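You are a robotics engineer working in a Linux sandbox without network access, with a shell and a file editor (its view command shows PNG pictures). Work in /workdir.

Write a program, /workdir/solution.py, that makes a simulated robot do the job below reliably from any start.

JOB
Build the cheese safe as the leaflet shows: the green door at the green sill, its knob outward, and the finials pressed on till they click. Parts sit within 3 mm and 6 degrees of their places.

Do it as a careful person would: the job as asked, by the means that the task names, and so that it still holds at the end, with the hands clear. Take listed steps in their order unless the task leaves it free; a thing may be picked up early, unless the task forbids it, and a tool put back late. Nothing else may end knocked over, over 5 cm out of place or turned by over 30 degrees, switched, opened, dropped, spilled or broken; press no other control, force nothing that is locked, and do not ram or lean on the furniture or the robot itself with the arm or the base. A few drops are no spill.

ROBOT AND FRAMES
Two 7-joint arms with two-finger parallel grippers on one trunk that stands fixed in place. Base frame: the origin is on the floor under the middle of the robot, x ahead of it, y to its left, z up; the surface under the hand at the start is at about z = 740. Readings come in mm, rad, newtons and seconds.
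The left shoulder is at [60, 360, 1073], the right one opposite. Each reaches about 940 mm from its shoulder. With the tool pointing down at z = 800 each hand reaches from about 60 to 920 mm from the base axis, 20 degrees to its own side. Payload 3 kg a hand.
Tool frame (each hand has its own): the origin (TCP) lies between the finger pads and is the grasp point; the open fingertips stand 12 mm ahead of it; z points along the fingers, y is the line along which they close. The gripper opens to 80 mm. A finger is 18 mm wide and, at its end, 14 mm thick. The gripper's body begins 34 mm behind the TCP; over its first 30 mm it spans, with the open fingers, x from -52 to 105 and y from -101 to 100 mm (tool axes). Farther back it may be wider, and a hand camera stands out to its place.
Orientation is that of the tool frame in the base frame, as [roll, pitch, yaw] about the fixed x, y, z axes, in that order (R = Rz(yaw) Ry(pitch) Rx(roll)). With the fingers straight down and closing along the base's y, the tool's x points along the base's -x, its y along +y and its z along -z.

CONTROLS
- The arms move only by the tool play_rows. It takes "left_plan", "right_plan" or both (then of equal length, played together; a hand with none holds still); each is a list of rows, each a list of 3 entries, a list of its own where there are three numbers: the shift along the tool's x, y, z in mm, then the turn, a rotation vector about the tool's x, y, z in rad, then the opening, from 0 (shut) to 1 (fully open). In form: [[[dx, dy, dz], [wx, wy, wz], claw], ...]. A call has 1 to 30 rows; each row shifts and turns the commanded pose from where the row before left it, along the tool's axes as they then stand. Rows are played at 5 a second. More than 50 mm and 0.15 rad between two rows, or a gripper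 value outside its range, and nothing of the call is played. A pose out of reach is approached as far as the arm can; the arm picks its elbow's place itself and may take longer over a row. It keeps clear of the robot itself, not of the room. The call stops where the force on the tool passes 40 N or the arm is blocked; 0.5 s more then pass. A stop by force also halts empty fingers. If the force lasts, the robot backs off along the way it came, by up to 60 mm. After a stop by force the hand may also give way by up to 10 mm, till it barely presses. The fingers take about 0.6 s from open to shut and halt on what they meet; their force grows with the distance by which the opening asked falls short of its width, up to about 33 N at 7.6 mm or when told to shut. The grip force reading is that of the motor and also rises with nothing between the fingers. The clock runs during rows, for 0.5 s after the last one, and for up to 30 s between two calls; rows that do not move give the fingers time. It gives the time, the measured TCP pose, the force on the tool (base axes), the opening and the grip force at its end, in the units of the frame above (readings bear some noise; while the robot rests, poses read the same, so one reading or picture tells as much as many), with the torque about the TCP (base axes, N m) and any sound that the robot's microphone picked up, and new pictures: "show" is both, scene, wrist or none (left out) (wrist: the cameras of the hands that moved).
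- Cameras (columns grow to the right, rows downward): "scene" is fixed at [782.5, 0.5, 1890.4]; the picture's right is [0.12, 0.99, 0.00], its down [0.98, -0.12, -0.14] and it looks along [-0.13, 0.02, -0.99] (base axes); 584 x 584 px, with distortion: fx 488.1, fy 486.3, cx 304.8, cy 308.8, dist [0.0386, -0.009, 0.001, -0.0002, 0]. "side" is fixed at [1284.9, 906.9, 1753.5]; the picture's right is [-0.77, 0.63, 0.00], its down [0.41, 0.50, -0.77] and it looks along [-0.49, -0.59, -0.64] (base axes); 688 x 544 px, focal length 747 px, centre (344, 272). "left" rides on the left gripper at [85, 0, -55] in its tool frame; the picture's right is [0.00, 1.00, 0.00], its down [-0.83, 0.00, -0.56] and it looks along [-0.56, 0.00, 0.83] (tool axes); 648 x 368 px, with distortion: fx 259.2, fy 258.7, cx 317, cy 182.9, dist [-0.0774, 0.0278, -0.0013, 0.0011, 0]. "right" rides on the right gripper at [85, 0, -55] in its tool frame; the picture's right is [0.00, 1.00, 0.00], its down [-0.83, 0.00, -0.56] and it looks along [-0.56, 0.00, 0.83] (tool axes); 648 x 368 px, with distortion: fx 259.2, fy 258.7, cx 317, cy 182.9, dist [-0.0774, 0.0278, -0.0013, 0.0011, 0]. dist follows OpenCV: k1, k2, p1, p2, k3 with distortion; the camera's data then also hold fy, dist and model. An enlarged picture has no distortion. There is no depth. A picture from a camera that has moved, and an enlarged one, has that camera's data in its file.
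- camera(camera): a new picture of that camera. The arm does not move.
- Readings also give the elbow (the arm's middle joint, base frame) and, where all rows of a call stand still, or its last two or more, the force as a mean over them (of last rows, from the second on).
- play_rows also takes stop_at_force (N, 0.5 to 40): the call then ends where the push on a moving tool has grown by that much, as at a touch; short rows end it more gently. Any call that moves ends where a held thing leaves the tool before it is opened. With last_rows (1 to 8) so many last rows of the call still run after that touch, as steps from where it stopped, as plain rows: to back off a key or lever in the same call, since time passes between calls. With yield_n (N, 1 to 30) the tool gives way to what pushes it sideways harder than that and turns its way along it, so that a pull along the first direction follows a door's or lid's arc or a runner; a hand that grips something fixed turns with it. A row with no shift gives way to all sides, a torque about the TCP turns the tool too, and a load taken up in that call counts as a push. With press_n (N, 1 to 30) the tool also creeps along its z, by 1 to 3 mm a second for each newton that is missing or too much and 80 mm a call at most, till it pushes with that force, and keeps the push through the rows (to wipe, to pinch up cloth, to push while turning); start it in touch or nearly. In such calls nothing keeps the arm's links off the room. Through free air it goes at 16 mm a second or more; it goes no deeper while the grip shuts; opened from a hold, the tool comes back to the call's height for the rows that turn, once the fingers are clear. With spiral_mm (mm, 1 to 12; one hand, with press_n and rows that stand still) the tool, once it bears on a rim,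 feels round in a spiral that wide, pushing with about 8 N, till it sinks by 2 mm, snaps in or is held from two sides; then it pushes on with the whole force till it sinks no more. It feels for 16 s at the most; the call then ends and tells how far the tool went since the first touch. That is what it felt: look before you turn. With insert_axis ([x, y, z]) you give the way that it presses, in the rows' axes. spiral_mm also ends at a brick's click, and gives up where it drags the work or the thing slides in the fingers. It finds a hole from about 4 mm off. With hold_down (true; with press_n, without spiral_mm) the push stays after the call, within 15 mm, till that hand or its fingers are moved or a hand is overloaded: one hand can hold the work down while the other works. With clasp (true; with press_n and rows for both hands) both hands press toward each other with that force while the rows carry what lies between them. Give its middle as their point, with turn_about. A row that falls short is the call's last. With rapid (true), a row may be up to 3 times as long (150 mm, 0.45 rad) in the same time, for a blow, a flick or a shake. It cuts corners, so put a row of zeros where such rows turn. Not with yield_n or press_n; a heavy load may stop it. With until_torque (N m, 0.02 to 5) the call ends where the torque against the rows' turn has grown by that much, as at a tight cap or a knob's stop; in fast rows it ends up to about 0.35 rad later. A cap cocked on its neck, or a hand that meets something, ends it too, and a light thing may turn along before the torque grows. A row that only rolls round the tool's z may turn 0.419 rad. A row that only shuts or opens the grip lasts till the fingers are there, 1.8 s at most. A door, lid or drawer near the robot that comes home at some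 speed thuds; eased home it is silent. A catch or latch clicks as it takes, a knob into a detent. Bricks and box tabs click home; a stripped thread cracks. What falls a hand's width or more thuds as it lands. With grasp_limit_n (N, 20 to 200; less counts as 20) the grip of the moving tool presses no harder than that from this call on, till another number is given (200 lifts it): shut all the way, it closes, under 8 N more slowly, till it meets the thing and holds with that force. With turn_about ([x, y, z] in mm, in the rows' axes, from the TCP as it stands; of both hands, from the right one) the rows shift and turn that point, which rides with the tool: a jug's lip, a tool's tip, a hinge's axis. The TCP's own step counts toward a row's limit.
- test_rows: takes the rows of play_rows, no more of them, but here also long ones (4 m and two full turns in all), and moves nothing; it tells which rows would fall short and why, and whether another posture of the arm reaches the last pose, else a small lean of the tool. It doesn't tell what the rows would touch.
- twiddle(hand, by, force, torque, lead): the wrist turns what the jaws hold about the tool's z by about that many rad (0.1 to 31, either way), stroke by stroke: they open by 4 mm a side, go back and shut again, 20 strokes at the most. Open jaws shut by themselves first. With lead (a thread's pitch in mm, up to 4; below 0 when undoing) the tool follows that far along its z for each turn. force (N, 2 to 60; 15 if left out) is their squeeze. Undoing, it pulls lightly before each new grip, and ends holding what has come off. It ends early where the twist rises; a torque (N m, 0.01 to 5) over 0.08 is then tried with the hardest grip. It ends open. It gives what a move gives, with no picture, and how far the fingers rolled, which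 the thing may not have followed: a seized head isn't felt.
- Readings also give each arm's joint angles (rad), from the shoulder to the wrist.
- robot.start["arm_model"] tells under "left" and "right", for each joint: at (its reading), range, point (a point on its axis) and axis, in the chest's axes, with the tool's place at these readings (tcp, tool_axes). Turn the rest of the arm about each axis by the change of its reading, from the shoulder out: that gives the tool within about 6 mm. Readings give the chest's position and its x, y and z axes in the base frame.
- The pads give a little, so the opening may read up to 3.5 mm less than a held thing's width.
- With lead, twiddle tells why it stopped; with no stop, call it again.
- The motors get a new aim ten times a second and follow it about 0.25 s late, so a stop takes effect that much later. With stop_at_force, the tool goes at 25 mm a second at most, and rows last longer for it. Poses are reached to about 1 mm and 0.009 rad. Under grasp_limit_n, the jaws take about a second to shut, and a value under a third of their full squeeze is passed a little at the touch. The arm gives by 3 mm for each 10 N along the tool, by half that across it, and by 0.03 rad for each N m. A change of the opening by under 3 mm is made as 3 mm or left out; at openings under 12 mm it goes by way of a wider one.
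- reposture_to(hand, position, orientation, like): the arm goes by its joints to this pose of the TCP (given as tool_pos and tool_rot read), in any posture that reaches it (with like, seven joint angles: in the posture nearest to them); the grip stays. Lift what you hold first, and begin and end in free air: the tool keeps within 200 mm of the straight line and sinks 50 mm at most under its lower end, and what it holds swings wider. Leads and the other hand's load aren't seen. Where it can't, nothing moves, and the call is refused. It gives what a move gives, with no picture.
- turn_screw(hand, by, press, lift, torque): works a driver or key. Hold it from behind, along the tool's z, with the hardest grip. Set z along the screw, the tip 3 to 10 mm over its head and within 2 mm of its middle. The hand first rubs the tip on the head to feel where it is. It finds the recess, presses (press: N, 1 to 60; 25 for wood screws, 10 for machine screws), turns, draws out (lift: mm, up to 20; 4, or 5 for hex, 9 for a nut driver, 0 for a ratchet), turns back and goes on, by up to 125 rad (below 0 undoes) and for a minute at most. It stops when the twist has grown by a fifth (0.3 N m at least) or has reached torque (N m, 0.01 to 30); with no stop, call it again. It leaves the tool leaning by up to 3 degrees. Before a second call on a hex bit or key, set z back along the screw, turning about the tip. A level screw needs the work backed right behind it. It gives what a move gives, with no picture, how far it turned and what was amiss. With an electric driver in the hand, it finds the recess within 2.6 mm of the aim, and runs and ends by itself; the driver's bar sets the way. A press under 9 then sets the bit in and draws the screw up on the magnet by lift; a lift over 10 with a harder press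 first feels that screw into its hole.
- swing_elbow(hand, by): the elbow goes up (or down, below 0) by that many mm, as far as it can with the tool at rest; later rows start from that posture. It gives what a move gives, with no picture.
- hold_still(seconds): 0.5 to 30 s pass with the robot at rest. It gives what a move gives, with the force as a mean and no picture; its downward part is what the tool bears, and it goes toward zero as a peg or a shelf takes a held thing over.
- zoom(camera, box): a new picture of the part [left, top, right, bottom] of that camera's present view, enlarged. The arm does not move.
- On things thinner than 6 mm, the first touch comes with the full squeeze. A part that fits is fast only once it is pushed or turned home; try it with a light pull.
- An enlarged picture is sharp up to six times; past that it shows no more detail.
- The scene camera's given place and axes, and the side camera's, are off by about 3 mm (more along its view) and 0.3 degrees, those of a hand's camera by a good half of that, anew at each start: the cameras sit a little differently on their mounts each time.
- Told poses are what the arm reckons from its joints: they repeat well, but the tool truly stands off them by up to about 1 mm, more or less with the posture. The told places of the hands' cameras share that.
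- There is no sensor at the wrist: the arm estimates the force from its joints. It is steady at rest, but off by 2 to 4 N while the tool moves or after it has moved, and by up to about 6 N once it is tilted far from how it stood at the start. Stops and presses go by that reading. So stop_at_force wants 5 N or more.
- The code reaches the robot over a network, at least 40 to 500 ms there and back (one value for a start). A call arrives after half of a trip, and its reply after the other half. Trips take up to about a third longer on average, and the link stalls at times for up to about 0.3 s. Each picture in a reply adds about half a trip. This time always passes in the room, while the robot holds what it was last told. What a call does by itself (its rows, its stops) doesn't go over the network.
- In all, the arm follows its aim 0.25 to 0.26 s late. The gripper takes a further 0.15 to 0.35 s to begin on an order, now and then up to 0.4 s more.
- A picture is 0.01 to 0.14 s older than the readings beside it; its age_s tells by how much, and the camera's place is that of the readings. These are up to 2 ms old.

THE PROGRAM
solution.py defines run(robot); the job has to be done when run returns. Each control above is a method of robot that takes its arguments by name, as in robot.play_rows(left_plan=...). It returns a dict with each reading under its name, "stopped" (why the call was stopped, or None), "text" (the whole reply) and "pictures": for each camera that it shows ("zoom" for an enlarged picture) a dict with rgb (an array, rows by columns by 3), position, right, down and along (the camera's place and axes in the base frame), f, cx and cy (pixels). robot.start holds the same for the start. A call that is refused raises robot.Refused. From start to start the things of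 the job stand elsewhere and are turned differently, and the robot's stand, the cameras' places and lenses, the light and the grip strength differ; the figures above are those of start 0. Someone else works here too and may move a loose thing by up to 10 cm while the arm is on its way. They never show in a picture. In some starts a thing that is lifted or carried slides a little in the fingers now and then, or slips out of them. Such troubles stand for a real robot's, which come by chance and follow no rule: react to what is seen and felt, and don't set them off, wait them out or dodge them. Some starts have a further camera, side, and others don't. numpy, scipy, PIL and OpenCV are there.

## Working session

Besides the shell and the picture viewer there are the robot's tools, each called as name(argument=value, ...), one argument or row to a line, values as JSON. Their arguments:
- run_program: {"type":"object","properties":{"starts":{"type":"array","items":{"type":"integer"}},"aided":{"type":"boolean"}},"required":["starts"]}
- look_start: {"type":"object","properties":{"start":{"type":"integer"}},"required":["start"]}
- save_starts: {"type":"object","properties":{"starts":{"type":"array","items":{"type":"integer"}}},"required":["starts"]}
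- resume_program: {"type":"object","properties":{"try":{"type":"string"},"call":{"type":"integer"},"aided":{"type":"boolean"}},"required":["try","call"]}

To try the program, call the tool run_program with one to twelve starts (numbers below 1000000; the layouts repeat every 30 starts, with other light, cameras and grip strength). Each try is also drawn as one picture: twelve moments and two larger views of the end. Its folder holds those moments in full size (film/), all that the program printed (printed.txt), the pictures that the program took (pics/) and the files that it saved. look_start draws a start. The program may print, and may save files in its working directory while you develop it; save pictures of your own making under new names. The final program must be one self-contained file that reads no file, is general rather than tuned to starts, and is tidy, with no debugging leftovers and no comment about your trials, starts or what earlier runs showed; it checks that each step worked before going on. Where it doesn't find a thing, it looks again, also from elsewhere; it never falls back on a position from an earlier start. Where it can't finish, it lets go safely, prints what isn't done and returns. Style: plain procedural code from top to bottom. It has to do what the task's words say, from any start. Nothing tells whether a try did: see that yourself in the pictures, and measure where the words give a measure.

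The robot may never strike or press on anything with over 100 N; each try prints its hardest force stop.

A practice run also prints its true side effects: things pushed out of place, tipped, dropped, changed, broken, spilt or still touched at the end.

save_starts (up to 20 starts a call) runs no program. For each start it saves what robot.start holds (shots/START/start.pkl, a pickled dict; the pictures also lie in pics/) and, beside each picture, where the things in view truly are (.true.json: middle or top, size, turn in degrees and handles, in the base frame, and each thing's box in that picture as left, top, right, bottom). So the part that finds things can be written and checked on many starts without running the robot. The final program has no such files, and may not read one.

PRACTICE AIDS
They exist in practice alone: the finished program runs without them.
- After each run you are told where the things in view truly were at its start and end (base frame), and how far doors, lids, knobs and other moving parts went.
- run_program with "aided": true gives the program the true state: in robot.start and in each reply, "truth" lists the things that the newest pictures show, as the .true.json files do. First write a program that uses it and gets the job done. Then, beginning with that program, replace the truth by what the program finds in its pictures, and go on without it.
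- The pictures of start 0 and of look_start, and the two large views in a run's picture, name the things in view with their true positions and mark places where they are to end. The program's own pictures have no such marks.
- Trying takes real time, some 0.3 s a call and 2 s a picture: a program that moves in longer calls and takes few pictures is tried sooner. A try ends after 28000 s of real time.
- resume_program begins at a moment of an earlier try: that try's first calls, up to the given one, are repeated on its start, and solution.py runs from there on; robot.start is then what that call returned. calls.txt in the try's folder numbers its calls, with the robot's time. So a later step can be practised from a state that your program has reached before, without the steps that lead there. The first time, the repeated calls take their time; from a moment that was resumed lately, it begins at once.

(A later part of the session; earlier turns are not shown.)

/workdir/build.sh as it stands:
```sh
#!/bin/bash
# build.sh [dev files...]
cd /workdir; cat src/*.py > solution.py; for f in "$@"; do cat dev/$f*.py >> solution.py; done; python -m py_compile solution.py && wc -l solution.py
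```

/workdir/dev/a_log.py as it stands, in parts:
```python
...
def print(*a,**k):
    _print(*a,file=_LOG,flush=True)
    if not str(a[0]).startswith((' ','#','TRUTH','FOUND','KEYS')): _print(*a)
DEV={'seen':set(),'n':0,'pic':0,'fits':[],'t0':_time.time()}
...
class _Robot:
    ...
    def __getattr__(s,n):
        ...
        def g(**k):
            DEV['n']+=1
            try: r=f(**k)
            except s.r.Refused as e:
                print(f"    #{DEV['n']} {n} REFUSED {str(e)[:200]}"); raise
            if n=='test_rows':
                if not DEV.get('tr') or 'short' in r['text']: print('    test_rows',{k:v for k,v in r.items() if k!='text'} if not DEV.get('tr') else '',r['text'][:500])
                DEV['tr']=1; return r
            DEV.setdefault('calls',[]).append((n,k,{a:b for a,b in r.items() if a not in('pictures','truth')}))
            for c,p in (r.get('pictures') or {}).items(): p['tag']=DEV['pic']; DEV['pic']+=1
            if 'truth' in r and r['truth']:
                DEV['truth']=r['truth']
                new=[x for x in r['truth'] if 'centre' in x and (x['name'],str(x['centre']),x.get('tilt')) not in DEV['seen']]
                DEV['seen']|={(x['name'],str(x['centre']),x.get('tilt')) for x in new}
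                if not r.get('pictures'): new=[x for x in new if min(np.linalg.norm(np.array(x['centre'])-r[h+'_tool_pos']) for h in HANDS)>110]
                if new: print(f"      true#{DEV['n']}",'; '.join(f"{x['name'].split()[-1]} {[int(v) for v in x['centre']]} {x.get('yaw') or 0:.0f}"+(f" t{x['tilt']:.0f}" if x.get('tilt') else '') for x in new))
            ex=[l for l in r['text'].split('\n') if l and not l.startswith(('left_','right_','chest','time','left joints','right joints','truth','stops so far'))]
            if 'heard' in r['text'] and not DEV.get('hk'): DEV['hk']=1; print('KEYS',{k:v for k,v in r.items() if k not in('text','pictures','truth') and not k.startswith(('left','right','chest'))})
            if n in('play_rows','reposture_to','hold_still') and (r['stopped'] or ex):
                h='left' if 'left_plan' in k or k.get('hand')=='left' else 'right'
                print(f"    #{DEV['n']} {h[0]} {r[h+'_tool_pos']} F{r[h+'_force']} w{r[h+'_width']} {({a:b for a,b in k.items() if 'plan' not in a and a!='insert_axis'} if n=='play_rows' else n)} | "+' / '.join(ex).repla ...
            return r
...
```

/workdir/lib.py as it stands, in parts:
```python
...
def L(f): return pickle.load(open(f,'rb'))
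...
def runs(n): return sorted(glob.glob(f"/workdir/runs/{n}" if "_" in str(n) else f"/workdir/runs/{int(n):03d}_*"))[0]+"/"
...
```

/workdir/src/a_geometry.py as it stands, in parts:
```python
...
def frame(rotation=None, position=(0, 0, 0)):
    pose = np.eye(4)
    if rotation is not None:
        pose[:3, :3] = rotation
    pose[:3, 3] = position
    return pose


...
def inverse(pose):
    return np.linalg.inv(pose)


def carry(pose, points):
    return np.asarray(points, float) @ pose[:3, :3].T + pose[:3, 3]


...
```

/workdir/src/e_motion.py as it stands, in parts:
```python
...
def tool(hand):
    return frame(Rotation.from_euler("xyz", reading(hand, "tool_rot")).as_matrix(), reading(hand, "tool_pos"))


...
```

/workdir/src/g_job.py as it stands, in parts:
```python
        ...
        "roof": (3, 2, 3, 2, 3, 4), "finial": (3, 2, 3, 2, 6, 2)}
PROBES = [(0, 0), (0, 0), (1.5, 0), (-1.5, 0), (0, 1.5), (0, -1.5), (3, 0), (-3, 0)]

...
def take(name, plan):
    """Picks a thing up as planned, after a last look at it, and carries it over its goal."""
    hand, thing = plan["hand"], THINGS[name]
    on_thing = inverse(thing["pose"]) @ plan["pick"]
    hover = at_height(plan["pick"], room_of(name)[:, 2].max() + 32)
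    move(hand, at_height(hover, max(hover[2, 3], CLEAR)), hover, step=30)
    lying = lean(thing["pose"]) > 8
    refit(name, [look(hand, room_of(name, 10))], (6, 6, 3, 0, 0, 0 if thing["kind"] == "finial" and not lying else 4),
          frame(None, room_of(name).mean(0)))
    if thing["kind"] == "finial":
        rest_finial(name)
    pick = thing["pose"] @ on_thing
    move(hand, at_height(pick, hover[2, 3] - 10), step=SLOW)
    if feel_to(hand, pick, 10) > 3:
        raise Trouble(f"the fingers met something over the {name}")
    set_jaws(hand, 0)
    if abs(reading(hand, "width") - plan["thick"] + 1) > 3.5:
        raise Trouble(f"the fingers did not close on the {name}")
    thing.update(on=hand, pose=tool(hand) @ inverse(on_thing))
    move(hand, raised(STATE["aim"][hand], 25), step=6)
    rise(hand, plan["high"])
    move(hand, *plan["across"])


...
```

```bash
cd /workdir; tail -42 runs/016_start5/log.txt | cut -c1-330; cat > t15.py <<'E'
from lib import *
import sys
d=runs(sys.argv[1]); C=L(d+'calls.pkl'); n0=int(sys.argv[2])
for i,(n,k,r) in list(enumerate(C))[n0:(int(sys.argv[3]) if len(sys.argv)>3 else None)]:
    h='left' if 'left_plan' in k or k.get('hand')=='left' or k.get('camera')=='left' else 'right'
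    if n in('zoom','camera'): print(i,n,k); continue
    print(i,n,h,len(k.get(h+'_plan',[])),r[h+'_tool_pos'],np.round(r[h+'_tool_rot'],2).tolist(),'q',np.round(r[h+'_joint angles'],2).tolist(),r[h+'_force'],r[h+'_width'],r['stopped'],[l for l in r['text'].split('\n') if l and not l.startswith(('left_','right_','chest','time','left joints','right joints','truth','stops so far'))])
E
python t15.py 016_start5 -14 | cut -c1-420
```

```text
    grooves post 2 [534.9, -142.5, 765.4] y89.4 l0.0 [89, 39, 18, 68]
    grooves post 3 [605.0, -145.5, 765.3] y-179.8 l0.0 [87, 62, 32, 57]
    grooves post 4 [675.6, -142.3, 765.1] y89.4 l0.0 [40, 17, 5, 28]
    test_rows {'stopped': None, 'every row is in reach': '', 'truth': [{'name': 'cheese safe floor', 'centre': [623.0, 27.0, 752.0], 'size': [210.0, 210.0, 24.0], 'yaw': 88.0, 'tilt': 0, 'foot_top_z': [740.0, 764.0]}, {'name': 'grooved post', 'centre': [675.0, -145.0, 844.0], 'size': [24.0, 24.0, 180.0], 'yaw': 90.0, 'tilt': 0, 
#29 t68 plan post 1: left c0.8 to 2 tilt 0/0 yaw -180/-2 q[1.1, 0.3, -0.2, 1.7, 0.1, 1.2, -2.3] w24
      true#30 t-shirt [298, 4, 772] 0
    fit2 post [12] s0.43 d[-0.8, -4.2, -0.8] r[-0.0, 0.0, -0.9] -> [463.6, -146.5, 764.5] y-0.6 l0.0
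    fit3 post [13] s0.58 d[-1.4, -0.1, 0.5] r[0.0, 0.8, 0.1] -> [706.6, 104.8, 823.6] y177.8 l0.5
    fit4 comb [13] s0.70 d[0.3, -0.3, 0.0] r[0.0, 0.0, 0.3] -> [623.1, 27.1, 764.6] y-1.8 l0.0
    #42 l [704.2, 104.8, 898.5] F[0.6, 0.0, 1.5] w24.0 {'stop_at_force': 8} | stopped in row 7 (left hand): TOUCH
#49 t108 plan post 3: right c0.7 to 3 tilt 0/0 yaw 0/88 q[0.2, 0.1, 0.2, 1.9, -0.0, 1.1, 0.4] w24
    fit5 post [14] s0.54 d[1.1, 0.8, -0.9] r[-0.0, -0.0, -1.4] -> [606.1, -144.6, 764.4] y178.8 l0.0
      true#59 post [546, 107, 903] -92 t1
    fit6 post [15] s0.81 d[0.5, 0.3, -0.8] r[0.1, 0.6, 0.1] -> [546.5, 107.0, 824.9] y-92.3 l0.7
    fit7 comb [15] s0.64 d[-0.4, 1.6, 0.1] r[0.0, 0.0, -0.1] -> [622.7, 28.7, 764.7] y-1.9 l0.0
    #62 r [545.2, 112.9, 898.3] F[0.1, 0.7, 0.8] w24.0 {'stop_at_force': 8} | stopped in row 7 (right hand): TOUCH
#67 t139 plan post 2: right c0.5 to 0 tilt 0/0 yaw 89/-2 q[0.2, -0.1, 0.2, 2.2, 0.0, 1.1, -1.1] w24
    fit8 post [16] s0.65 d[-0.3, -1.1, 0.3] r[0.0, 0.0, 0.5] -> [534.5, -143.6, 765.7] y90.0 l0.0
      true#73 door [680, -285, 821] 90
    fit9 post [17] s0.75 d[0.6, 0.2, -0.1] r[0.3, 0.9, 0.1] -> [537.9, -48.6, 824.7] y-2.1 l1.0
    fit10 comb [17] s0.57 d[0.3, -0.7, -0.6] r[-0.0, -0.0, -0.1] -> [623.0, 27.9, 764.1] y-1.9 l0.0
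    #79 r [541.9, -49.3, 910.6] F[0.4, -0.2, 0.4] w24.0 {'stop_at_force': 8} | stopped in row 4 (right hand): TOUCH
      true#82 post [540, -49, 909] -2 t1
    fit11 post [18] s0.74 d[-0.1, 0.1, -0.0] r[0.0, -0.5, -0.1] -> [540.4, -49.5, 831.4] y-1.6 l0.5
    fit12 comb [18] s0.57 d[-0.0, 0.1, -0.1] r[-0.0, -0.0, -0.0] -> [623.0, 28.1, 764.0] y-2.0 l0.0
    #84 r [541.2, -49.4, 909.1] F[-0.6, 0.1, -0.2] w24.0 {'stop_at_force': 8} | stopped in row 4 (right hand): TOUCH
    fit13 post [19] s0.74 d[0.2, -0.2, -0.0] r[0.1, 0.2, 0.1] -> [539.9, -48.5, 838.4] y-2.1 l0.3
    fit14 comb [19] s0.55 d[0.1, -0.3, -0.2] r[-0.0, -0.0, 0.1] -> [623.0, 27.7, 763.9] y-1.9 l0.0
    #90 r [542.6, -49.6, 910.6] F[0.1, -0.1, 1.1] w24.0 {'stop_at_force': 8} | stopped in row 4 (right hand): TOUCH
    #93 r [539.5, -49.6, 898.7] F[1.4, -0.7, 0.0] w24.0 {'stop_at_force': 8} | stopped in row 7 (right hand): TOUCH
#98 t184 plan post 4: right c0.3 to 1 tilt 0/0 yaw 89/88 q[0.2, 0.3, 0.2, 1.6, -0.1, 1.2, -1.2] w24
    fit15 post [20] s0.58 d[-1.1, -1.3, 0.6] r[0.0, -0.0, 0.4] -> [674.6, -143.6, 765.7] y89.8 l0.0
    fit16 post [21] s0.83 d[0.2, 0.2, -0.8] r[0.2, 0.2, 0.2] -> [700.4, -55.3, 824.4] y87.9 l0.2
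    fit17 comb [21] s0.57 d[-0.4, 1.1, 0.3] r[0.0, -0.0, -0.1] -> [622.7, 28.8, 764.1] y-1.9 l0.0
    #110 r [700.1, -53.4, 898.1] F[-0.5, -0.3, 0.5] w24.0 {'stop_at_force': 8} | stopped in row 7 (right hand): TOUCH
#117 t222 plan panel 1: left c0.7 to 0 tilt 0/0 yaw -90/-2 q[1.2, 0.4, -0.2, 1.6, 0.1, 1.2, -0.6] w6
    fit18 panel [22] s0.75 d[-0.7, -0.7, 1.1] r[-0.0, -0.0, 0.1] -> [465.6, -284.9, 752.3] y0.2 l0.0
    #126 l [636.3, 108.0, 1074.8] F[-1.9, -0.9, -0.7] w5.8 {} | left hand out of reach, approached as far as the arm can: row 23 (row 23: joint 7 at its end (1 is at the shoulder); short by 2.0 mm and 0.105 rad)
    #127 l [636.2, 108.5, 1074.7] F[-2.0, -1.0, -0.6] w5.8 {} | left hand out of reach, approached as far as the arm can: row 1 (row 1: joint 7 at its end (1 is at the shoulder); short by 2.0 mm and 0.105 rad)
TROUBLE the left hand did not get where it should: it fell short
TRUTH at trouble floor [623, 27, 752] 88; post [700, -55, 842] 88; post [545, 110, 842] -92; post [540, -50, 842] -2; post [705, 105, 842] 179; door [681, -285, 821] 90; panel [605, -285, 821] 90; panel [535, -285, 821] 90; panel [620, 126, 1015] -45; roof [544, 289, 789] 91; finial [694, 201, 768] 91; finial [693, 261, 768] 91;
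calls 131 sim 242.3 real 309 corr {'left': [0.4, -1.6, -2.3], 'right': [0.3, 2.3, -1.4]}
112 play_rows left 8 [466.2, -261.6, 921.3] [-3.14, -0.0, 1.58] q [1.08, 0.77, -0.13, 1.31, 0.1, 1.07, -0.62] [0.5, 0.9, 0.0] 26.0 None []
113 zoom {'camera': 'left', 'box': [267, 46, 375, 350]}
114 play_rows left 3 [466.3, -262.4, 911.1] [-3.14, -0.0, 1.58] q [1.08, 0.79, -0.12, 1.3, 0.1, 1.06, -0.62] [1.9, 0.4, -0.9] 26.0 None []
115 play_rows left 9 [466.0, -262.4, 881.4] [-3.14, -0.0, 1.58] q [1.08, 0.83, -0.11, 1.32, 0.1, 1.0, -0.62] [-0.5, 1.0, 1.4] 26.0 None []
116 play_rows left 2 [465.9, -262.3, 881.5] [-3.14, -0.0, 1.58] q [1.07, 0.83, -0.11, 1.32, 0.1, 1.0, -0.62] [-0.4, 1.2, 1.3] 5.9 None []
117 play_rows left 6 [465.5, -262.3, 906.9] [-3.14, -0.0, 1.58] q [1.07, 0.79, -0.11, 1.31, 0.09, 1.05, -0.62] [0.3, 1.9, -0.1] 5.8 None []
118 play_rows left 5 [465.4, -262.6, 1076.3] [-3.14, -0.0, 1.58] q [1.05, 0.68, -0.09, 1.05, 0.06, 1.41, -0.6] [-0.6, 0.2, 0.3] 5.8 None []
119 play_rows left 15 [603.1, 109.6, 1076.6] [3.14, 0.0, 3.1] q [0.87, 0.16, -0.46, 1.87, 0.07, 1.13, 0.35] [-0.7, 0.7, -0.7] 5.8 None []
120 play_rows left 30 [636.3, 108.0, 1074.8] [-3.14, 0.0, -0.8] q [1.38, 1.51, -1.98, 1.63, 1.48, 1.97, 2.07] [-1.9, -0.9, -0.7] 5.8 None ['left hand out of reach, approached as far as the arm can: row 23 (row 23: joint 7 at its end (1 is at the shoulder); short by 2.0 mm and 0.105 rad)']
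121 play_rows left 8 [636.2, 108.5, 1074.7] [-3.14, 0.0, -0.79] q [1.39, 1.51, -1.98, 1.63, 1.47, 1.97, 2.07] [-2.0, -1.0, -0.6] 5.8 None ['left hand out of reach, approached as far as the arm can: row 1 (row 1: joint 7 at its end (1 is at the shoulder); short by 2.0 mm and 0.105 rad)']
122 camera {'camera': 'scene'}
123 camera {'camera': 'side'}
124 camera {'camera': 'left'}
125 camera {'camera': 'right'}
```

```bash
cd /workdir; cat > t16.py <<'E'
from lib import *
import sys
d=runs(sys.argv[1]); C=L(d+'calls.pkl')
for i,(n,k,r) in list(enumerate(C))[int(sys.argv[2]):int(sys.argv[3])]:
    h='left' if 'left_plan' in k or k.get('hand')=='left' or k.get('camera')=='left' else 'right'
    if n in('zoom','camera'): print(i,n,k); continue
    T=frame(Rotation.from_euler('xyz',r[h+'_tool_rot']).as_matrix(),r[h+'_tool_pos'])
    print(i,len(k.get(h+'_plan',[])),r[h+'_tool_pos'],r[h+'_tool_rot'],'tip',carry(T,[0,0,147]).round(1),r[h+'_force'],r[h+'_torque'],bool(r['stopped']))
E
python t16.py 016_start5 72 93; cat dev/x_press.py
```

```text
72 7 [540.7, -48.3, 959.6] [3.141, 0.0, 3.107] tip [540.7 -48.2 812.6] [0.3, -0.3, -1.2] [0.03, 0.12, 0.08] False
73 zoom {'camera': 'right', 'box': [244, 46, 388, 368]}
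74 5 [540.9, -49.7, 914.9] [3.131, 0.016, 3.107] tip [543.3 -48.2 767.9] [-0.1, -0.6, -0.9] [0.04, 0.01, 0.22] False
75 7 [541.9, -49.3, 910.6] [3.131, 0.016, 3.107] tip [544.3 -47.8 763.6] [0.4, -0.2, 0.4] [0.03, 0.1, 0.14] True
76 2 [541.7, -49.5, 916.8] [3.131, 0.016, 3.105] tip [544.1 -48.  769.8] [1.1, 0.2, -2.1] [-0.08, 0.13, 0.0] False
77 3 [539.8, -49.3, 966.3] [3.14, 0.016, 3.114] tip [542.2 -49.1 819.3] [0.1, 0.0, -1.9] [0.09, 0.08, 0.04] False
78 zoom {'camera': 'right', 'box': [245, 42, 389, 368]}
79 6 [540.8, -49.0, 914.4] [3.14, 0.01, 3.106] tip [542.3 -48.8 767.4] [0.0, -0.7, -1.0] [0.12, -0.08, 0.18] False
80 7 [541.2, -49.4, 909.1] [-3.14, 0.005, 3.107] tip [541.9 -49.7 762.1] [-0.6, 0.1, -0.2] [-0.13, -0.01, 0.16] True
81 2 [541.0, -49.2, 917.1] [-3.142, 0.005, 3.107] tip [541.7 -49.2 770.1] [0.4, -0.6, -2.3] [-0.06, 0.0, 0.12] False
82 4 [541.1, -49.2, 973.3] [3.131, 0.007, 3.107] tip [542.2 -47.7 826.3] [0.8, -0.7, -1.0] [0.06, 0.0, 0.1] False
83 zoom {'camera': 'right', 'box': [246, 42, 389, 368]}
84 6 [543.3, -49.7, 914.9] [3.131, 0.014, 3.106] tip [545.4 -48.2 767.9] [-0.2, 0.6, 0.0] [-0.09, 0.01, 0.17] False
85 2 [542.1, -50.0, 914.8] [3.131, 0.014, 3.106] tip [544.2 -48.5 767.8] [0.6, 0.4, -0.1] [-0.02, 0.06, 0.21] False
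86 7 [542.6, -49.6, 910.6] [3.131, 0.014, 3.106] tip [544.7 -48.1 763.6] [0.1, -0.1, 1.1] [-0.09, 0.05, 0.2] True
87 2 [541.9, -49.9, 916.6] [3.131, 0.014, 3.106] tip [544.  -48.4 769.6] [0.4, 0.2, -2.6] [-0.12, 0.08, -0.02] False
88 2 [538.7, -50.1, 914.5] [3.131, 0.014, 3.115] tip [540.8 -48.6 767.5] [0.5, -0.6, -1.5] [0.07, 0.17, 0.21] False
89 7 [539.5, -49.6, 898.7] [3.138, 0.016, 3.113] tip [541.9 -49.1 751.7] [1.4, -0.7, 0.0] [-0.03, 0.03, 0.2] True
90 2 [539.5, -49.7, 898.7] [3.136, 0.016, 3.113] tip [541.9 -48.9 751.7] [0.9, -0.9, -0.1] [0.01, 0.06, 0.2] False
91 6 [539.7, -49.7, 938.4] [3.136, 0.016, 3.113] tip [542.1 -48.9 791.4] [-0.5, -0.3, -2.0] [0.06, -0.01, -0.03] False
92 5 [539.3, -50.4, 1070.2] [3.136, 0.016, 3.113] tip [541.7 -49.6 923.2] [0.6, 0.8, -0.9] [-0.12, 0.03, 0.06] False
def _run(robot):
    begin(robot); h='left'
    rise(h,1000); set_jaws(h,0)
    for x,y in ((700,-22),(684,138),(525,121)):
        P=shift(x,y,975)@DOWN
        move(h,at_height(P,1000),P)
        for F in (5,10,15,20,28,36):
            feel_to(h,at_height(P,950),F,2)
            print(F,tool(h)[:3,3],reading(h,'force'),'heard' in STATE['reading']['text'])
        look('side'); print([(t['centre'],t['foot_top_z']) for t in DEV['truth'] if 'finial' in t['name'] or 'roof' in t['name']])
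        rise(h,1000)
    print({k:v for k,v in STATE['reading'].items() if k not in('text','pictures','truth') and not k.startswith(('left','right'))})
```

```bash
cd /workdir; sed -n 77,81p runs/016_start5/calls.txt | cut -c1-200; cat > solution.py <<'E'
import numpy as np
def run(robot):
    r=robot.start
    print(r['right_tool_pos'],r['right_width'])
    r=robot.play_rows(right_plan=[[[0,0,0],[0,0,0],0]]*2,press_n=10,spiral_mm=4)
    print('\n'.join(l for l in r['text'].split('\n') if not l.startswith(('left','truth','chest'))))
    r=robot.play_rows(right_plan=[[[0,0,0],[0,0,0],0]]*2)
    print(r['right_tool_pos'],r['right_tool_rot'],r['right_force'])
E
```

```text
77 156.3 s zoom
78 158.0 s play_rows
79 159.3 s play_rows
80 160.3 s play_rows
81 161.5 s play_rows
```

resume_program(
  try="016_start5",
  call=79,
)

```text
start 5: the program ran to its end; ended at 178 s after 2 calls; force stops 0; side effects: cs post2 is still touched; picture: runs/017_start5/film.png
truly, at the start (base frame, mm): cheese safe floor middle [623.0, 27.0, 752.0], turned 88.0 degrees; grooved post middle [675.0, -145.0, 844.0], turned 90.0 degrees; grooved post middle [605.0, -145.0, 844.0], turned 180.0 degrees; grooved post middle [535.0, -145.0, 844.0], turned 90.0 degrees; grooved post middle [465.0, -145.0, 844.0], turned 0.0 degrees; gauze door middle [681.0, -285.0, 821.0], turned 90.0 degrees; gauze panel middle [605.0, -285.0, 821.0], turned 90.0 degrees; gauze panel middle [535.0, -285.0, 821.0], turned 90.0 degrees; gauze panel middle [465.0, -285.0, 821.0], turned 90.0 degrees; cheese safe roof middle [544.0, 289.0, 789.0], turned 91.0 degrees; wooden finial middle [694.0, 201.0, 768.0], turned 91.0 degrees; wooden finial middle [693.0, 261.0, 768.0], turned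 91.0 degrees; wooden finial middle [692.0, 321.0, 768.0], turned 91.0 degrees; wooden finial middle [689.0, 366.0, 764.0], turned -81.0 degrees; leaflet middle [302.0, 367.0, 873.0], turned 92.0 degrees; roof board middle [574.0, 289.0, 751.0], turned 91.0 degrees
truly, at the end (base frame, mm): cheese safe floor middle [623.0, 27.0, 752.0], turned 88.0 degrees; grooved post middle [675.0, -145.0, 844.0], turned 90.0 degrees; grooved post middle [545.0, 110.0, 842.0], turned -92.0 degrees; grooved post middle [543.0, -50.0, 854.0], turned -1.0 degrees; grooved post middle [705.0, 105.0, 842.0], turned 179.0 degrees; gauze door middle [680.0, -285.0, 821.0], turned 90.0 degrees; gauze panel middle [605.0, -285.0, 821.0], turned 90.0 degrees; gauze panel middle [535.0, -285.0, 821.0], turned 90.0 degrees; gauze panel middle [465.0, -285.0, 821.0], turned 90.0 degrees; cheese safe roof middle [544.0, 289.0, 789.0], turned 91.0 degrees; wooden finial middle [694.0, 201.0, 768.0], turned 91.0 degrees; wooden finial middle [693.0, 261.0, 768.0], turned 91.0 degrees; wooden finial middle [692.0, 321.0, 768.0], turned 91.0 degrees; wooden finial middle [689.0, 366.0, 764.0], turned -81.0 degrees; panel board middle [570.0, -245.0, 754.0], turned 90.0 degrees; blue t-shirt middle [298.0, 4.0, 772.0], its own corners (two of the hem, then the upper outer ends) [[219.0, 0.0, 741.0], [291.0, 8.0, 741.0], [347.0, -94.0, 741.0], [243.0, 81.0, 741.0]], the middle of its top edge [382.0, -18.0, 745.0], 20% lying open
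[541.7, -49.3, 910.9] 24.0
time: 176.5
right_tool_pos: [543.0, -49.8, 910.1]
right_tool_rot: [3.131, 0.012, 3.123]
right_force: [-1.2, 0.8, 6.4]
right_mean force: [0.31, -0.65, 6.97]
right_torque: [-0.03, 0.04, 0.12]
right_width: 24.0
right_grasp_force: 35.3
right_joint angles: [0.304, 0.302, 0.271, 2.136, -0.12, 0.702, 0.672]
right_elbow: [215.0, -287.9, 1351.1]
right joints allow a turn about the tool's z of: [1.571, -4.887]
the right tool went since the first touch: [0.9, -0.4, -0.7]
[543.0, -49.6, 910.1] [3.133, 0.012, 3.123] [-0.8, 1.0, 5.8]
```

```bash
cd /workdir; python - <<'E'
p='src/g_job.py'; s=open(p).read()
s=s.replace('''pose=tool(hand) @ inverse(on_thing))''','''pose=tool(hand) @ inverse(plan["grip"]))''')
s=s.replace('''PROBES = [(0, 0), (0, 0), (1.5, 0), (-1.5, 0), (0, 1.5), (0, -1.5), (3, 0), (-3, 0)]''','''PROBES = [(0, 0), (0, 0), (1.5, 0), (-1.5, 0), (0, 1.5), (0, -1.5), (3, 0), (-3, 0), (1.5, 1.5), (-1.5, -1.5), (1.5, -1.5), (-1.5, 1.5),
          (0, 3), (0, -3), (4.5, 0), (-4.5, 0)]''')
open(p,'w').write(s)
p='dev/a_log.py'; s=open(p).read()
s=s.replace('''if not DEV.get('tr') or 'short' in r['text']: print('    test_rows',{k:v for k,v in r.items() if k!='text'} if not DEV.get('tr') else '',r['text'][:500])''','''if 'every row is in reach' not in r['text']: print('    test_rows',r['text'][:400].replace('\\n',' / '))''')
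open(p,'w').write(s)
E
./build.sh a c d
```

```text
1542 solution.py
```

run_program(
  starts=[3,5,6,18],
  aided=true,
)

```text
start 3: the program ran to its end; ended at 662 s after 334 calls; force stops 0; side effects: none; picture: runs/018_start3/film.png
truly, at the start (base frame, mm): cheese safe floor middle [709.0, 44.0, 752.0], turned -174.0 degrees; grooved post middle [775.0, -145.0, 844.0], turned 90.0 degrees; grooved post middle [705.0, -145.0, 844.0], turned 180.0 degrees; grooved post middle [635.0, -145.0, 844.0], turned 90.0 degrees; grooved post middle [565.0, -145.0, 844.0], turned 0.0 degrees; gauze door middle [781.0, -285.0, 821.0], turned 90.0 degrees; gauze panel middle [705.0, -285.0, 821.0], turned 90.0 degrees; gauze panel middle [635.0, -285.0, 821.0], turned 90.0 degrees; gauze panel middle [565.0, -285.0, 821.0], turned 90.0 degrees; cheese safe roof middle [640.0, 305.0, 789.0], turned 90.0 degrees; wooden finial middle [779.0, 223.0, 764.0], turned -50.0 degrees; wooden finial middle [788.0, 275.0, 768.0], turned 90.0 degrees; wooden finial middle [788.0, 335.0, 768.0], turned 90.0 degrees; wooden finial middle [784.0, 377.0, 764.0], turned -160.0 degrees; leaflet middle [406.0, 346.0, 873.0], turned 90.0 degrees; roof board middle [670.0, 305.0, 751.0], turned 90.0 degrees
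truly, at the end (base frame, mm): cheese safe floor middle [642.0, 35.0, 752.0], turned -178.0 degrees; grooved post middle [565.0, -48.0, 842.0], turned 2.0 degrees; grooved post middle [724.0, -43.0, 842.0], turned 92.0 degrees; grooved post middle [560.0, 113.0, 842.0], turned -88.0 degrees; grooved post middle [720.0, 118.0, 842.0], turned -178.0 degrees; gauze door middle [641.0, 121.0, 833.0], turned -178.0 degrees; gauze panel middle [722.0, 38.0, 833.0], turned 91.0 degrees; gauze panel middle [645.0, -45.0, 833.0], turned 2.0 degrees; gauze panel middle [563.0, 33.0, 833.0], turned 91.0 degrees; cheese safe roof middle [642.0, 35.0, 931.0], turned 92.0 degrees; wooden finial middle [778.0, 220.0, 764.0], turned -112.0 degrees; wooden finial middle [720.0, 118.0, 933.0], turned 91.0 degrees; wooden finial middle [560.0, 113.0, 933.0], turned 92.0 degrees; wooden finial middle [565.0, -48.0, 933.0], turned 108.0 degrees; blue t-shirt middle [398.0, 4.0, 772.0], its own corners (two of the hem, then the upper outer ends) [[319.0, 0.0, 741.0], [391.0, 8.0, 741.0], [447.0, -94.0, 741.0], [343.0, 81.0, 741.0]], the middle of its top edge [482.0, -18.0, 745.0], 20% lying open; panel board middle [670.0, -245.0, 754.0], turned 90.0 degrees
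TROUBLE there is no way to take the next finial
calls 334 sim 654.9 real 875 corr {'left': [-0.2, 1.2, -0.3], 'right': [0.2, -0.0, -0.9]}

start 5: the program ran to its end; ended at 643 s after 369 calls; force stops 0; side effects: none; picture: runs/018_start5/film.png
truly, at the start (base frame, mm): cheese safe floor middle [623.0, 27.0, 752.0], turned 88.0 degrees; grooved post middle [675.0, -145.0, 844.0], turned 90.0 degrees; grooved post middle [605.0, -145.0, 844.0], turned 180.0 degrees; grooved post middle [535.0, -145.0, 844.0], turned 90.0 degrees; grooved post middle [465.0, -145.0, 844.0], turned 0.0 degrees; gauze door middle [681.0, -285.0, 821.0], turned 90.0 degrees; gauze panel middle [605.0, -285.0, 821.0], turned 90.0 degrees; gauze panel middle [535.0, -285.0, 821.0], turned 90.0 degrees; gauze panel middle [465.0, -285.0, 821.0], turned 90.0 degrees; cheese safe roof middle [544.0, 289.0, 789.0], turned 91.0 degrees; wooden finial middle [694.0, 201.0, 768.0], turned 91.0 degrees; wooden finial middle [693.0, 261.0, 768.0], turned 91.0 degrees; wooden finial middle [692.0, 321.0, 768.0], turned 91.0 degrees; wooden finial middle [689.0, 366.0, 764.0], turned -81.0 degrees; leaflet middle [302.0, 367.0, 873.0], turned 92.0 degrees; roof board middle [574.0, 289.0, 751.0], turned 91.0 degrees
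truly, at the end (base frame, mm): cheese safe floor middle [623.0, 27.0, 752.0], turned 88.0 degrees; grooved post middle [701.0, -56.0, 842.0], turned 88.0 degrees; grooved post middle [546.0, 110.0, 842.0], turned -92.0 degrees; grooved post middle [541.0, -50.0, 842.0], turned -2.0 degrees; grooved post middle [706.0, 105.0, 842.0], turned 178.0 degrees; gauze door middle [709.0, 25.0, 833.0], turned 88.0 degrees; gauze panel middle [543.0, 30.0, 833.0], turned 88.0 degrees; gauze panel middle [621.0, -53.0, 833.0], turned 178.0 degrees; gauze panel middle [627.0, 107.0, 833.0], turned 178.0 degrees; cheese safe roof middle [623.0, 27.0, 931.0], turned 88.0 degrees; wooden finial middle [706.0, 105.0, 933.0], turned 89.0 degrees; wooden finial middle [546.0, 110.0, 933.0], turned 90.0 degrees; wooden finial middle [541.0, -50.0, 933.0], turned 89.0 degrees; wooden finial middle [701.0, -56.0, 933.0], turned 101.0 degrees; copper jam pan middle [370.0, -860.0, 905.0], turned 90.0 degrees; leaflet middle [302.0, 367.0, 873.0], turned 92.0 degrees
calls 369 sim 642.6 real 925 corr {'left': [0.4, -1.6, -2.3], 'right': [0.3, 2.3, -1.3]}

start 6: the program ran to its end; ended at 186 s after 94 calls; force stops 0; side effects: none; picture: runs/018_start6/film.png
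truly, at the start (base frame, mm): cheese safe floor middle [698.0, 83.0, 752.0], turned -3.0 degrees; grooved post middle [725.0, -95.0, 844.0], turned 90.0 degrees; grooved post middle [655.0, -95.0, 844.0], turned 180.0 degrees; grooved post middle [585.0, -95.0, 844.0], turned 90.0 degrees; grooved post middle [515.0, -95.0, 844.0], turned 0.0 degrees; gauze door middle [731.0, -235.0, 821.0], turned 90.0 degrees; gauze panel middle [655.0, -235.0, 821.0], turned 90.0 degrees; gauze panel middle [585.0, -235.0, 821.0], turned 90.0 degrees; gauze panel middle [515.0, -235.0, 821.0], turned 90.0 degrees; cheese safe roof middle [589.0, 347.0, 789.0], turned 93.0 degrees; wooden finial middle [743.0, 219.0, 756.0], turned -84.0 degrees; wooden finial middle [752.0, 286.0, 764.0], turned -48.0 degrees; wooden finial middle [735.0, 386.0, 768.0], turned 93.0 degrees; wooden finial middle [731.0, 446.0, 768.0], turned 93.0 degrees; leaflet middle [343.0, 420.0, 873.0], turned 90.0 degrees; panel board middle [620.0, -195.0, 754.0], turned 90.0 degrees
truly, at the end (base frame, mm): cheese safe floor middle [637.0, 75.0, 752.0], turned -2.0 degrees; grooved post middle [512.0, 159.0, 830.0], turned -91.0 degrees; grooved post middle [655.0, -95.0, 844.0], turned 180.0 degrees; grooved post middle [732.0, 3.0, 776.0], turned 29.0 degrees; grooved post middle [515.0, -95.0, 844.0], turned 0.0 degrees; gauze door middle [731.0, -235.0, 821.0], turned 90.0 degrees; gauze panel middle [655.0, -235.0, 821.0], turned 90.0 degrees; gauze panel middle [585.0, -235.0, 821.0], turned 90.0 degrees; gauze panel middle [515.0, -235.0, 821.0], turned 90.0 degrees; cheese safe roof middle [589.0, 347.0, 789.0], turned 93.0 degrees; wooden finial middle [702.0, 532.0, 752.0], turned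 0.0 degrees; wooden finial middle [752.0, 286.0, 764.0], turned -48.0 degrees; wooden finial middle [735.0, 386.0, 768.0], turned 93.0 degrees; wooden finial middle [731.0, 446.0, 768.0], turned 93.0 degrees; copper jam pan middle [420.0, -810.0, 905.0], turned 90.0 degrees; roof board middle [619.0, 349.0, 751.0], turned 93.0 degrees
TROUBLE the left hand did not get where it should: stopped in row 11 (left hand): the held thing left the tool; the commanded pose is now the measured one
calls 94 sim 184.5 real 204 corr {'left': [-0.5, -0.3, 1.9], 'right': [-0.9, 0.3, -1.9]}

start 18: the program ran to its end; ended at 340 s after 154 calls; force stops 1, the hardest at 40 N; side effects: cs post0 is still touched; picture: runs/018_start18/film.png
truly, at the start (base frame, mm): cheese safe floor middle [702.0, 80.0, 752.0], turned -87.0 degrees; grooved post middle [725.0, -95.0, 844.0], turned 90.0 degrees; grooved post middle [655.0, -95.0, 844.0], turned 180.0 degrees; grooved post middle [585.0, -95.0, 844.0], turned 90.0 degrees; grooved post middle [515.0, -95.0, 844.0], turned 0.0 degrees; gauze door middle [731.0, -235.0, 821.0], turned 90.0 degrees; gauze panel middle [655.0, -235.0, 821.0], turned 90.0 degrees; gauze panel middle [585.0, -235.0, 821.0], turned 90.0 degrees; gauze panel middle [515.0, -235.0, 821.0], turned 90.0 degrees; cheese safe roof middle [588.0, 358.0, 789.0], turned 90.0 degrees; wooden finial middle [742.0, 205.0, 752.0], turned -97.0 degrees; wooden finial middle [729.0, 291.0, 764.0], turned 172.0 degrees; wooden finial middle [736.0, 388.0, 768.0], turned 90.0 degrees; wooden finial middle [736.0, 448.0, 768.0], turned 90.0 degrees; panel board middle [620.0, -195.0, 754.0], turned 90.0 degrees; roof board middle [618.0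, 358.0, 751.0], turned 90.0 degrees
truly, at the end (base frame, mm): cheese safe floor middle [605.0, 79.0, 752.0], turned -88.0 degrees; grooved post middle [689.0, 3.0, 854.0], turned 92.0 degrees; grooved post middle [521.0, 156.0, 842.0], turned -88.0 degrees; grooved post middle [682.0, 163.0, 842.0], turned -178.0 degrees; grooved post middle [528.0, -4.0, 842.0], turned 2.0 degrees; gauze door middle [730.0, -235.0, 821.0], turned 90.0 degrees; gauze panel middle [655.0, -235.0, 821.0], turned 90.0 degrees; gauze panel middle [585.0, -235.0, 821.0], turned 90.0 degrees; gauze panel middle [515.0, -235.0, 821.0], turned 90.0 degrees; cheese safe roof middle [588.0, 358.0, 789.0], turned 90.0 degrees; wooden finial middle [626.0, 537.0, 752.0], turned -90.0 degrees; wooden finial middle [707.0, 536.0, 752.0], turned 179.0 degrees; wooden finial middle [736.0, 388.0, 768.0], turned 90.0 degrees; wooden finial middle [736.0, 448.0, 768.0], turned 90.0 degrees; panel board middle [620.0, -195.0, 754.0], turned 90.0 degrees; blue t-shirt middle [348.0, 54.0, 772.0], its own corners (two of the hem, then the upper outer ends) [[269.0, 50.0, 741.0], [341.0, 58.0, 741.0], [397.0, -44.0, 741.0], [293.0, 131.0, 741.0]], the middle of its top edge [432.0, 32.0, 745.0], 20% lying open
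TROUBLE the right hand did not get where it should: it fell short
calls 154 sim 337.1 real 393 corr {'left': [-1.6, -1.5, -0.3], 'right': [0.6, 0.5, -5.5]}
```

```bash
cd /workdir; cat runs/018_start6/log.txt | cut -c1-300 | tail -n +8
```

```text
    find board (0.46, '')
    find leaflet (0.45, np.float64(0.83))
FOUND floor [696.7, 81.9, 763.9] y-93.3 l0.0; roof [591.0, 347.2, 759.5] y3.2 l0.0; rack [619.8, -196.2, 739.2] y-0.0 l0.0; board [619.8, 347.9, 740.1] y3.2 l0.0; leaflet [344.6, 419.5, 736.6] y-0.5 l0.0; finial 1 [753.0, 285.0, 748.0] y0.0 l0.0; finial 2 [738.0, 387.0, 748.0] y0.0 l0.0; finial 3 [7
      true#17 t-shirt [348, 54, 772] 0
    fit2 comb [8] s0.63 d[-1.2, 1.6, 1.5] r[-0.0, -0.0, -0.1] -> [698.4, 83.0, 765.4] y-93.4 l0.0
    #21 l [698.5, 83.7, 776.3] F[-2.0, 1.2, 0.0] w80.1 {'stop_at_force': 6} | stopped in row 7 (left hand): TOUCH
    fit3 comb [9] s0.46 d[0.1, -13.4, -0.2] r[0.0, -0.0, -1.2] -> [590.2, 76.3, 765.2] y-91.8 l0.0
    finial_in [10, 11] [753.0, 285.0, 763.0] ([750.9, 286.4, 765.6], [0.75, 0.66, 0.01], 0.54)
    finial_in [12, 13] [744.0, 219.0, 763.0] ([741.8, 219.9, 758.3], [-0.01, -0.59, -0.81], 0.56)
#38 t79 plan finial 4: left c5.5 to None tilt 39/15 yaw -91/-90 q[0.9, 0.6, -0.6, 1.4, -0.3, 1.4, -1.2] w24
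    fit4 finial [14] s0.64 d[0.3, -0.1, -2.1] r[-0.0, -0.0, 0.5] -> [742.1, 229.5, 769.5] y89.5 l143.9
    fit5 finial [15] s0.69 d[-1.1, -0.6, 1.4] r[0.0, -0.7, -0.4] -> [699.1, 546.3, 780.1] y-91.2 l89.1
    #51 l [701.0, 533.2, 756.7] F[0.1, -1.1, -1.0] w22.2 {'stop_at_force': 8} | stopped in row 5 (left hand): TOUCH
      true#56 napkin [402, -334, 765] 0
    grooves post 1 [514.7, -96.6, 764.7] y0.2 l0.0 [44, 29, 5, 20]
    grooves post 2 [584.9, -97.3, 765.1] y89.5 l0.0 [103, 50, 21, 73]
    grooves post 3 [655.2, -95.3, 765.0] y179.7 l0.0 [111, 99, 53, 65]
    grooves post 4 [724.7, -97.4, 764.6] y89.4 l0.0 [74, 34, 16, 56]
#62 t128 plan post 4: right c0.8 to 0 tilt 0/0 yaw -1/178 q[0.2, 0.3, 0.2, 1.6, -0.1, 1.2, 0.4] w24
    fit6 post [18] s0.51 d[0.1, 2.4, -0.2] r[-0.0, -0.0, 0.2] -> [724.8, -95.1, 764.3] y89.5 l0.0
      true#72 post [513, 159, 904] -92 t1
    fit7 post [19] s0.51 d[1.9, 0.8, 0.3] r[0.2, 0.3, 0.1] -> [513.7, 157.7, 825.1] y-91.9 l0.3
    fit8 comb [19] s0.33 d[2.2, 1.2, -1.0] r[0.0, 0.0, 0.2] -> [591.3, 74.1, 764.2] y-91.7 l0.0
#82 t170 plan post 2: left c0.7 to 3 tilt 0/0 yaw 179/-92 q[0.4, 0.4, 0.3, 1.6, -0.1, 1.2, -2.4] w24
    fit9 post [20] s0.60 d[-0.8, 2.8, 0.7] r[0.0, 0.0, 0.7] -> [584.1, -94.5, 765.8] y90.2 l0.0
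      true#90 post [659, 50, 854] 146 t13
KEYS {'stopped': 'stopped in row 11 (left hand): the held thing left the tool; the commanded pose is now the measured one', 'time': 184.5, 'heard': 'thud', 'stopped in row 11 (left hand)': 'the held thing left the tool; the commanded pose is now the measured one'}
    #90 l [649.1, 88.3, 1094.9] F[-0.2, -0.3, -2.2] w0.0 {} | heard: thud / stopped in row 11 (left hand): the held thing left the tool; the commanded pose is now the measured one
TROUBLE the left hand did not get where it should: stopped in row 11 (left hand): the held thing left the tool; the commanded pose is now the measured one
      true#91 post [705, 19, 821] 146 t55
      true#92 post [732, 3, 776] 52 t90
TRUTH at trouble floor [637, 75, 752] -2; post [512, 159, 830] -91; post [655, -95, 844] 180; post [705, 19, 821] 146 t55; post [515, -95, 844] 0; door [731, -235, 821] 90; panel [655, -235, 821] 90; panel [585, -235, 821] 90; panel [515, -235, 821] 90; roof [589, 347, 789] 93; finial [702, 532, 752
calls 94 sim 184.5 real 204 corr {'left': [-0.5, -0.3, 1.9], 'right': [-0.9, 0.3, -1.9]}
```

```bash
cd /workdir; cat runs/018_start18/log.txt | cut -c1-260 | tail -n 32; echo; tail -n 12 runs/018_start3/log.txt | cut -c1-260; grep -n "finial \[7[78][0-9], 2[12]" runs/018_start3/log.txt | cut -c1-200
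```

```text
    fit6 finial [16] s0.70 d[-0.0, 0.6, -1.5] r[-0.0, -0.0, 0.5] -> [758.0, 204.3, 750.5] y-7.3 l90.0
    #63 l [741.9, 205.6, 756.6] F[0.7, -0.5, 0.9] w32.8 {} | stopped in row 1 (left hand): the force on the tool passed its limit at 40 N (the readings are from after the stop); the commanded pose is now the measured one
    fit7 finial [17] s0.72 d[0.4, 0.5, 0.3] r[-0.5, 0.1, -0.9] -> [643.6, 537.7, 782.2] y39.6 l90.3
    #70 l [626.0, 537.5, 756.5] F[-0.2, 0.9, 2.6] w32.6 {'stop_at_force': 8} | stopped in row 5 (left hand): TOUCH
      true#75 napkin [402, -334, 765] 0
    grooves post 1 [514.9, -95.3, 766.3] y0.4 l0.0 [83, 43, 26, 65]
    grooves post 2 [584.8, -95.2, 766.4] y89.7 l0.0 [67, 31, 1, 38]
    grooves post 3 [654.6, -95.1, 766.4] y-180.0 l0.0 [151, 122, 69, 98]
    grooves post 4 [725.2, -96.0, 766.3] y89.8 l0.0 [47, -12, -39, 19]
#81 t185 plan post 2: left c0.7 to 0 tilt 0/0 yaw 180/-88 q[0.4, 0.4, 0.3, 1.6, -0.1, 1.2, -2.4] w24
    fit8 post [20] s0.53 d[2.2, 1.6, -0.1] r[-0.0, -0.0, 0.2] -> [587.0, -93.6, 766.3] y89.9 l0.0
    fit9 post [21] s0.73 d[-0.9, 0.2, 1.3] r[-0.6, -0.1, -0.2] -> [682.1, 163.3, 821.9] y-177.4 l0.7
    fit10 comb [21] s0.55 d[-0.9, -1.2, 0.2] r[0.0, 0.0, -0.1] -> [605.4, 81.5, 764.3] y-177.8 l0.0
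    #94 l [681.8, 165.0, 899.3] F[1.1, 0.2, 0.1] w23.8 {'stop_at_force': 8} | stopped in row 7 (left hand): TOUCH
#101 t229 plan post 3: right c0.7 to 1 tilt 0/0 yaw 0/92 q[0.3, 0.3, 0.2, 1.6, -0.1, 1.2, 0.5] w24
    fit11 post [22] s0.55 d[2.1, 0.0, -1.9] r[-0.0, -0.0, -1.1] -> [656.7, -95.0, 764.5] y178.9 l0.0
    fit12 post [23] s0.82 d[-0.3, 0.4, 0.0] r[0.2, 0.4, 0.1] -> [522.3, 158.6, 824.5] y-88.4 l0.4
    fit13 comb [23] s0.61 d[1.1, 1.6, -0.4] r[0.0, 0.0, -0.0] -> [604.3, 79.8, 764.0] y-177.8 l0.0
    #113 r [522.3, 157.2, 898.2] F[0.6, 0.0, 0.8] w24.0 {'stop_at_force': 8} | stopped in row 7 (right hand): TOUCH
#119 t272 plan post 1: left c0.3 to 2 tilt 0/0 yaw -90/-88 q[1.0, 0.3, -0.3, 1.7, 0.1, 1.2, -0.8] w24
    fit14 post [24] s0.59 d[0.4, 1.5, -1.4] r[0.0, -0.0, -0.5] -> [515.3, -93.8, 764.9] y-0.1 l0.0
      true#124 door [730, -235, 821] 90
    fit15 post [25] s0.64 d[-0.3, 0.1, -0.6] r[-0.3, 0.6, 0.0] -> [528.1, -2.0, 824.0] y2.0 l0.4
    fit16 comb [25] s0.53 d[-0.2, -0.7, -0.4] r[-0.0, 0.0, 0.1] -> [604.6, 80.6, 763.6] y-177.7 l0.0
    #132 l [529.4, -3.2, 897.4] F[0.2, 1.0, 0.4] w24.0 {'stop_at_force': 8} | stopped in row 7 (left hand): TOUCH
#138 t313 plan post 4: right c0.3 to 3 tilt 0/0 yaw 90/92 q[0.2, 0.3, 0.2, 1.6, -0.1, 1.2, -1.2] w24
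    fit17 post [26] s0.64 d[-0.6, 1.4, -0.5] r[-0.0, -0.0, 0.7] -> [724.6, -94.6, 765.8] y90.5 l0.0
    fit18 post [27] s0.51 d[-0.5, 0.7, 1.0] r[0.5, 0.6, -0.0] -> [687.8, 2.9, 823.0] y92.1 l0.6
    fit19 comb [27] s0.60 d[0.3, 1.2, -0.0] r[-0.0, -0.0, -0.1] -> [604.3, 79.3, 763.5] y-177.8 l0.0
TROUBLE the right hand did not get where it should: it fell short
TRUTH at trouble floor [605, 79, 752] -88; post [689, 3, 854] 92 t1; post [521, 156, 842] -88; post [682, 163, 842] -178; post [528, -4, 842] 2; door [730, -235, 821] 90; panel [655, -235, 821] 90; panel [585, -235, 821] 90; panel [515, -235, 821] 90; roof [58
calls 154 sim 337.1 real 393 corr {'left': [-1.6, -1.5, -0.3], 'right': [0.6, 0.5, -5.5]}

#311 t623 plan finial 2: left c1.0 to 3 tilt 0/0 yaw 30/31 q[0.2, 0.3, 0.2, 1.6, -0.1, 1.2, 0.9] w24
    fit43 finial [54] s0.78 d[-0.2, -0.4, -0.9] r[-0.0, -0.0, 0.0] -> [665.3, 118.9, 915.1] y0.0 l0.0
      true#320 finial [565, -47, 999] 108
    fit44 finial [56] s0.77 d[0.3, -0.2, 1.3] r[0.2, 0.2, 0.0] -> [565.0, -47.5, 944.9] y31.7 l0.2
    fit45 comb [55, 56] s0.56 d[-1.4, -0.2, -0.6] r[-0.0, -0.0, 0.0] -> [642.3, 34.4, 763.6] y91.5 l0.0
      true#325 finial [560, 113, 933] 92
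    #325 l [565.3, -48.0, 934.6] F[0.7, -0.2, -0.3] w22.4 {'stop_at_force': 8} | stopped in row 8 (left hand): TOUCH
      true#327 roof [642, 34, 932] 92
    #327 l [565.8, -48.9, 933.5] F[-0.5, 1.3, 13.1] w22.4 {} | heard: snap
TROUBLE there is no way to take the next finial
TRUTH at trouble floor [642, 35, 752] -178; post [565, -48, 842] 2; post [724, -43, 842] 92; post [560, 113, 842] -88; post [720, 118, 842] -178; door [641, 121, 833] -178; panel [722, 38, 833] 91; panel [645, -45, 833] 2; panel [563, 33, 833] 91; roof [642, 3
calls 334 sim 654.9 real 875 corr {'left': [-0.2, 1.2, -0.3], 'right': [0.2, -0.0, -0.9]}
76:      true#206 finial [778, 220, 764] -112 t90; finial [782, 379, 764] 139 t90
120:TRUTH at trouble floor [642, 35, 752] -178; post [565, -48, 842] 2; post [724, -43, 842] 92; post [560, 113, 842] -88; post [720, 118, 842] -178; door [641, 121, 833] -178; panel [722, 38, 833] 91
```

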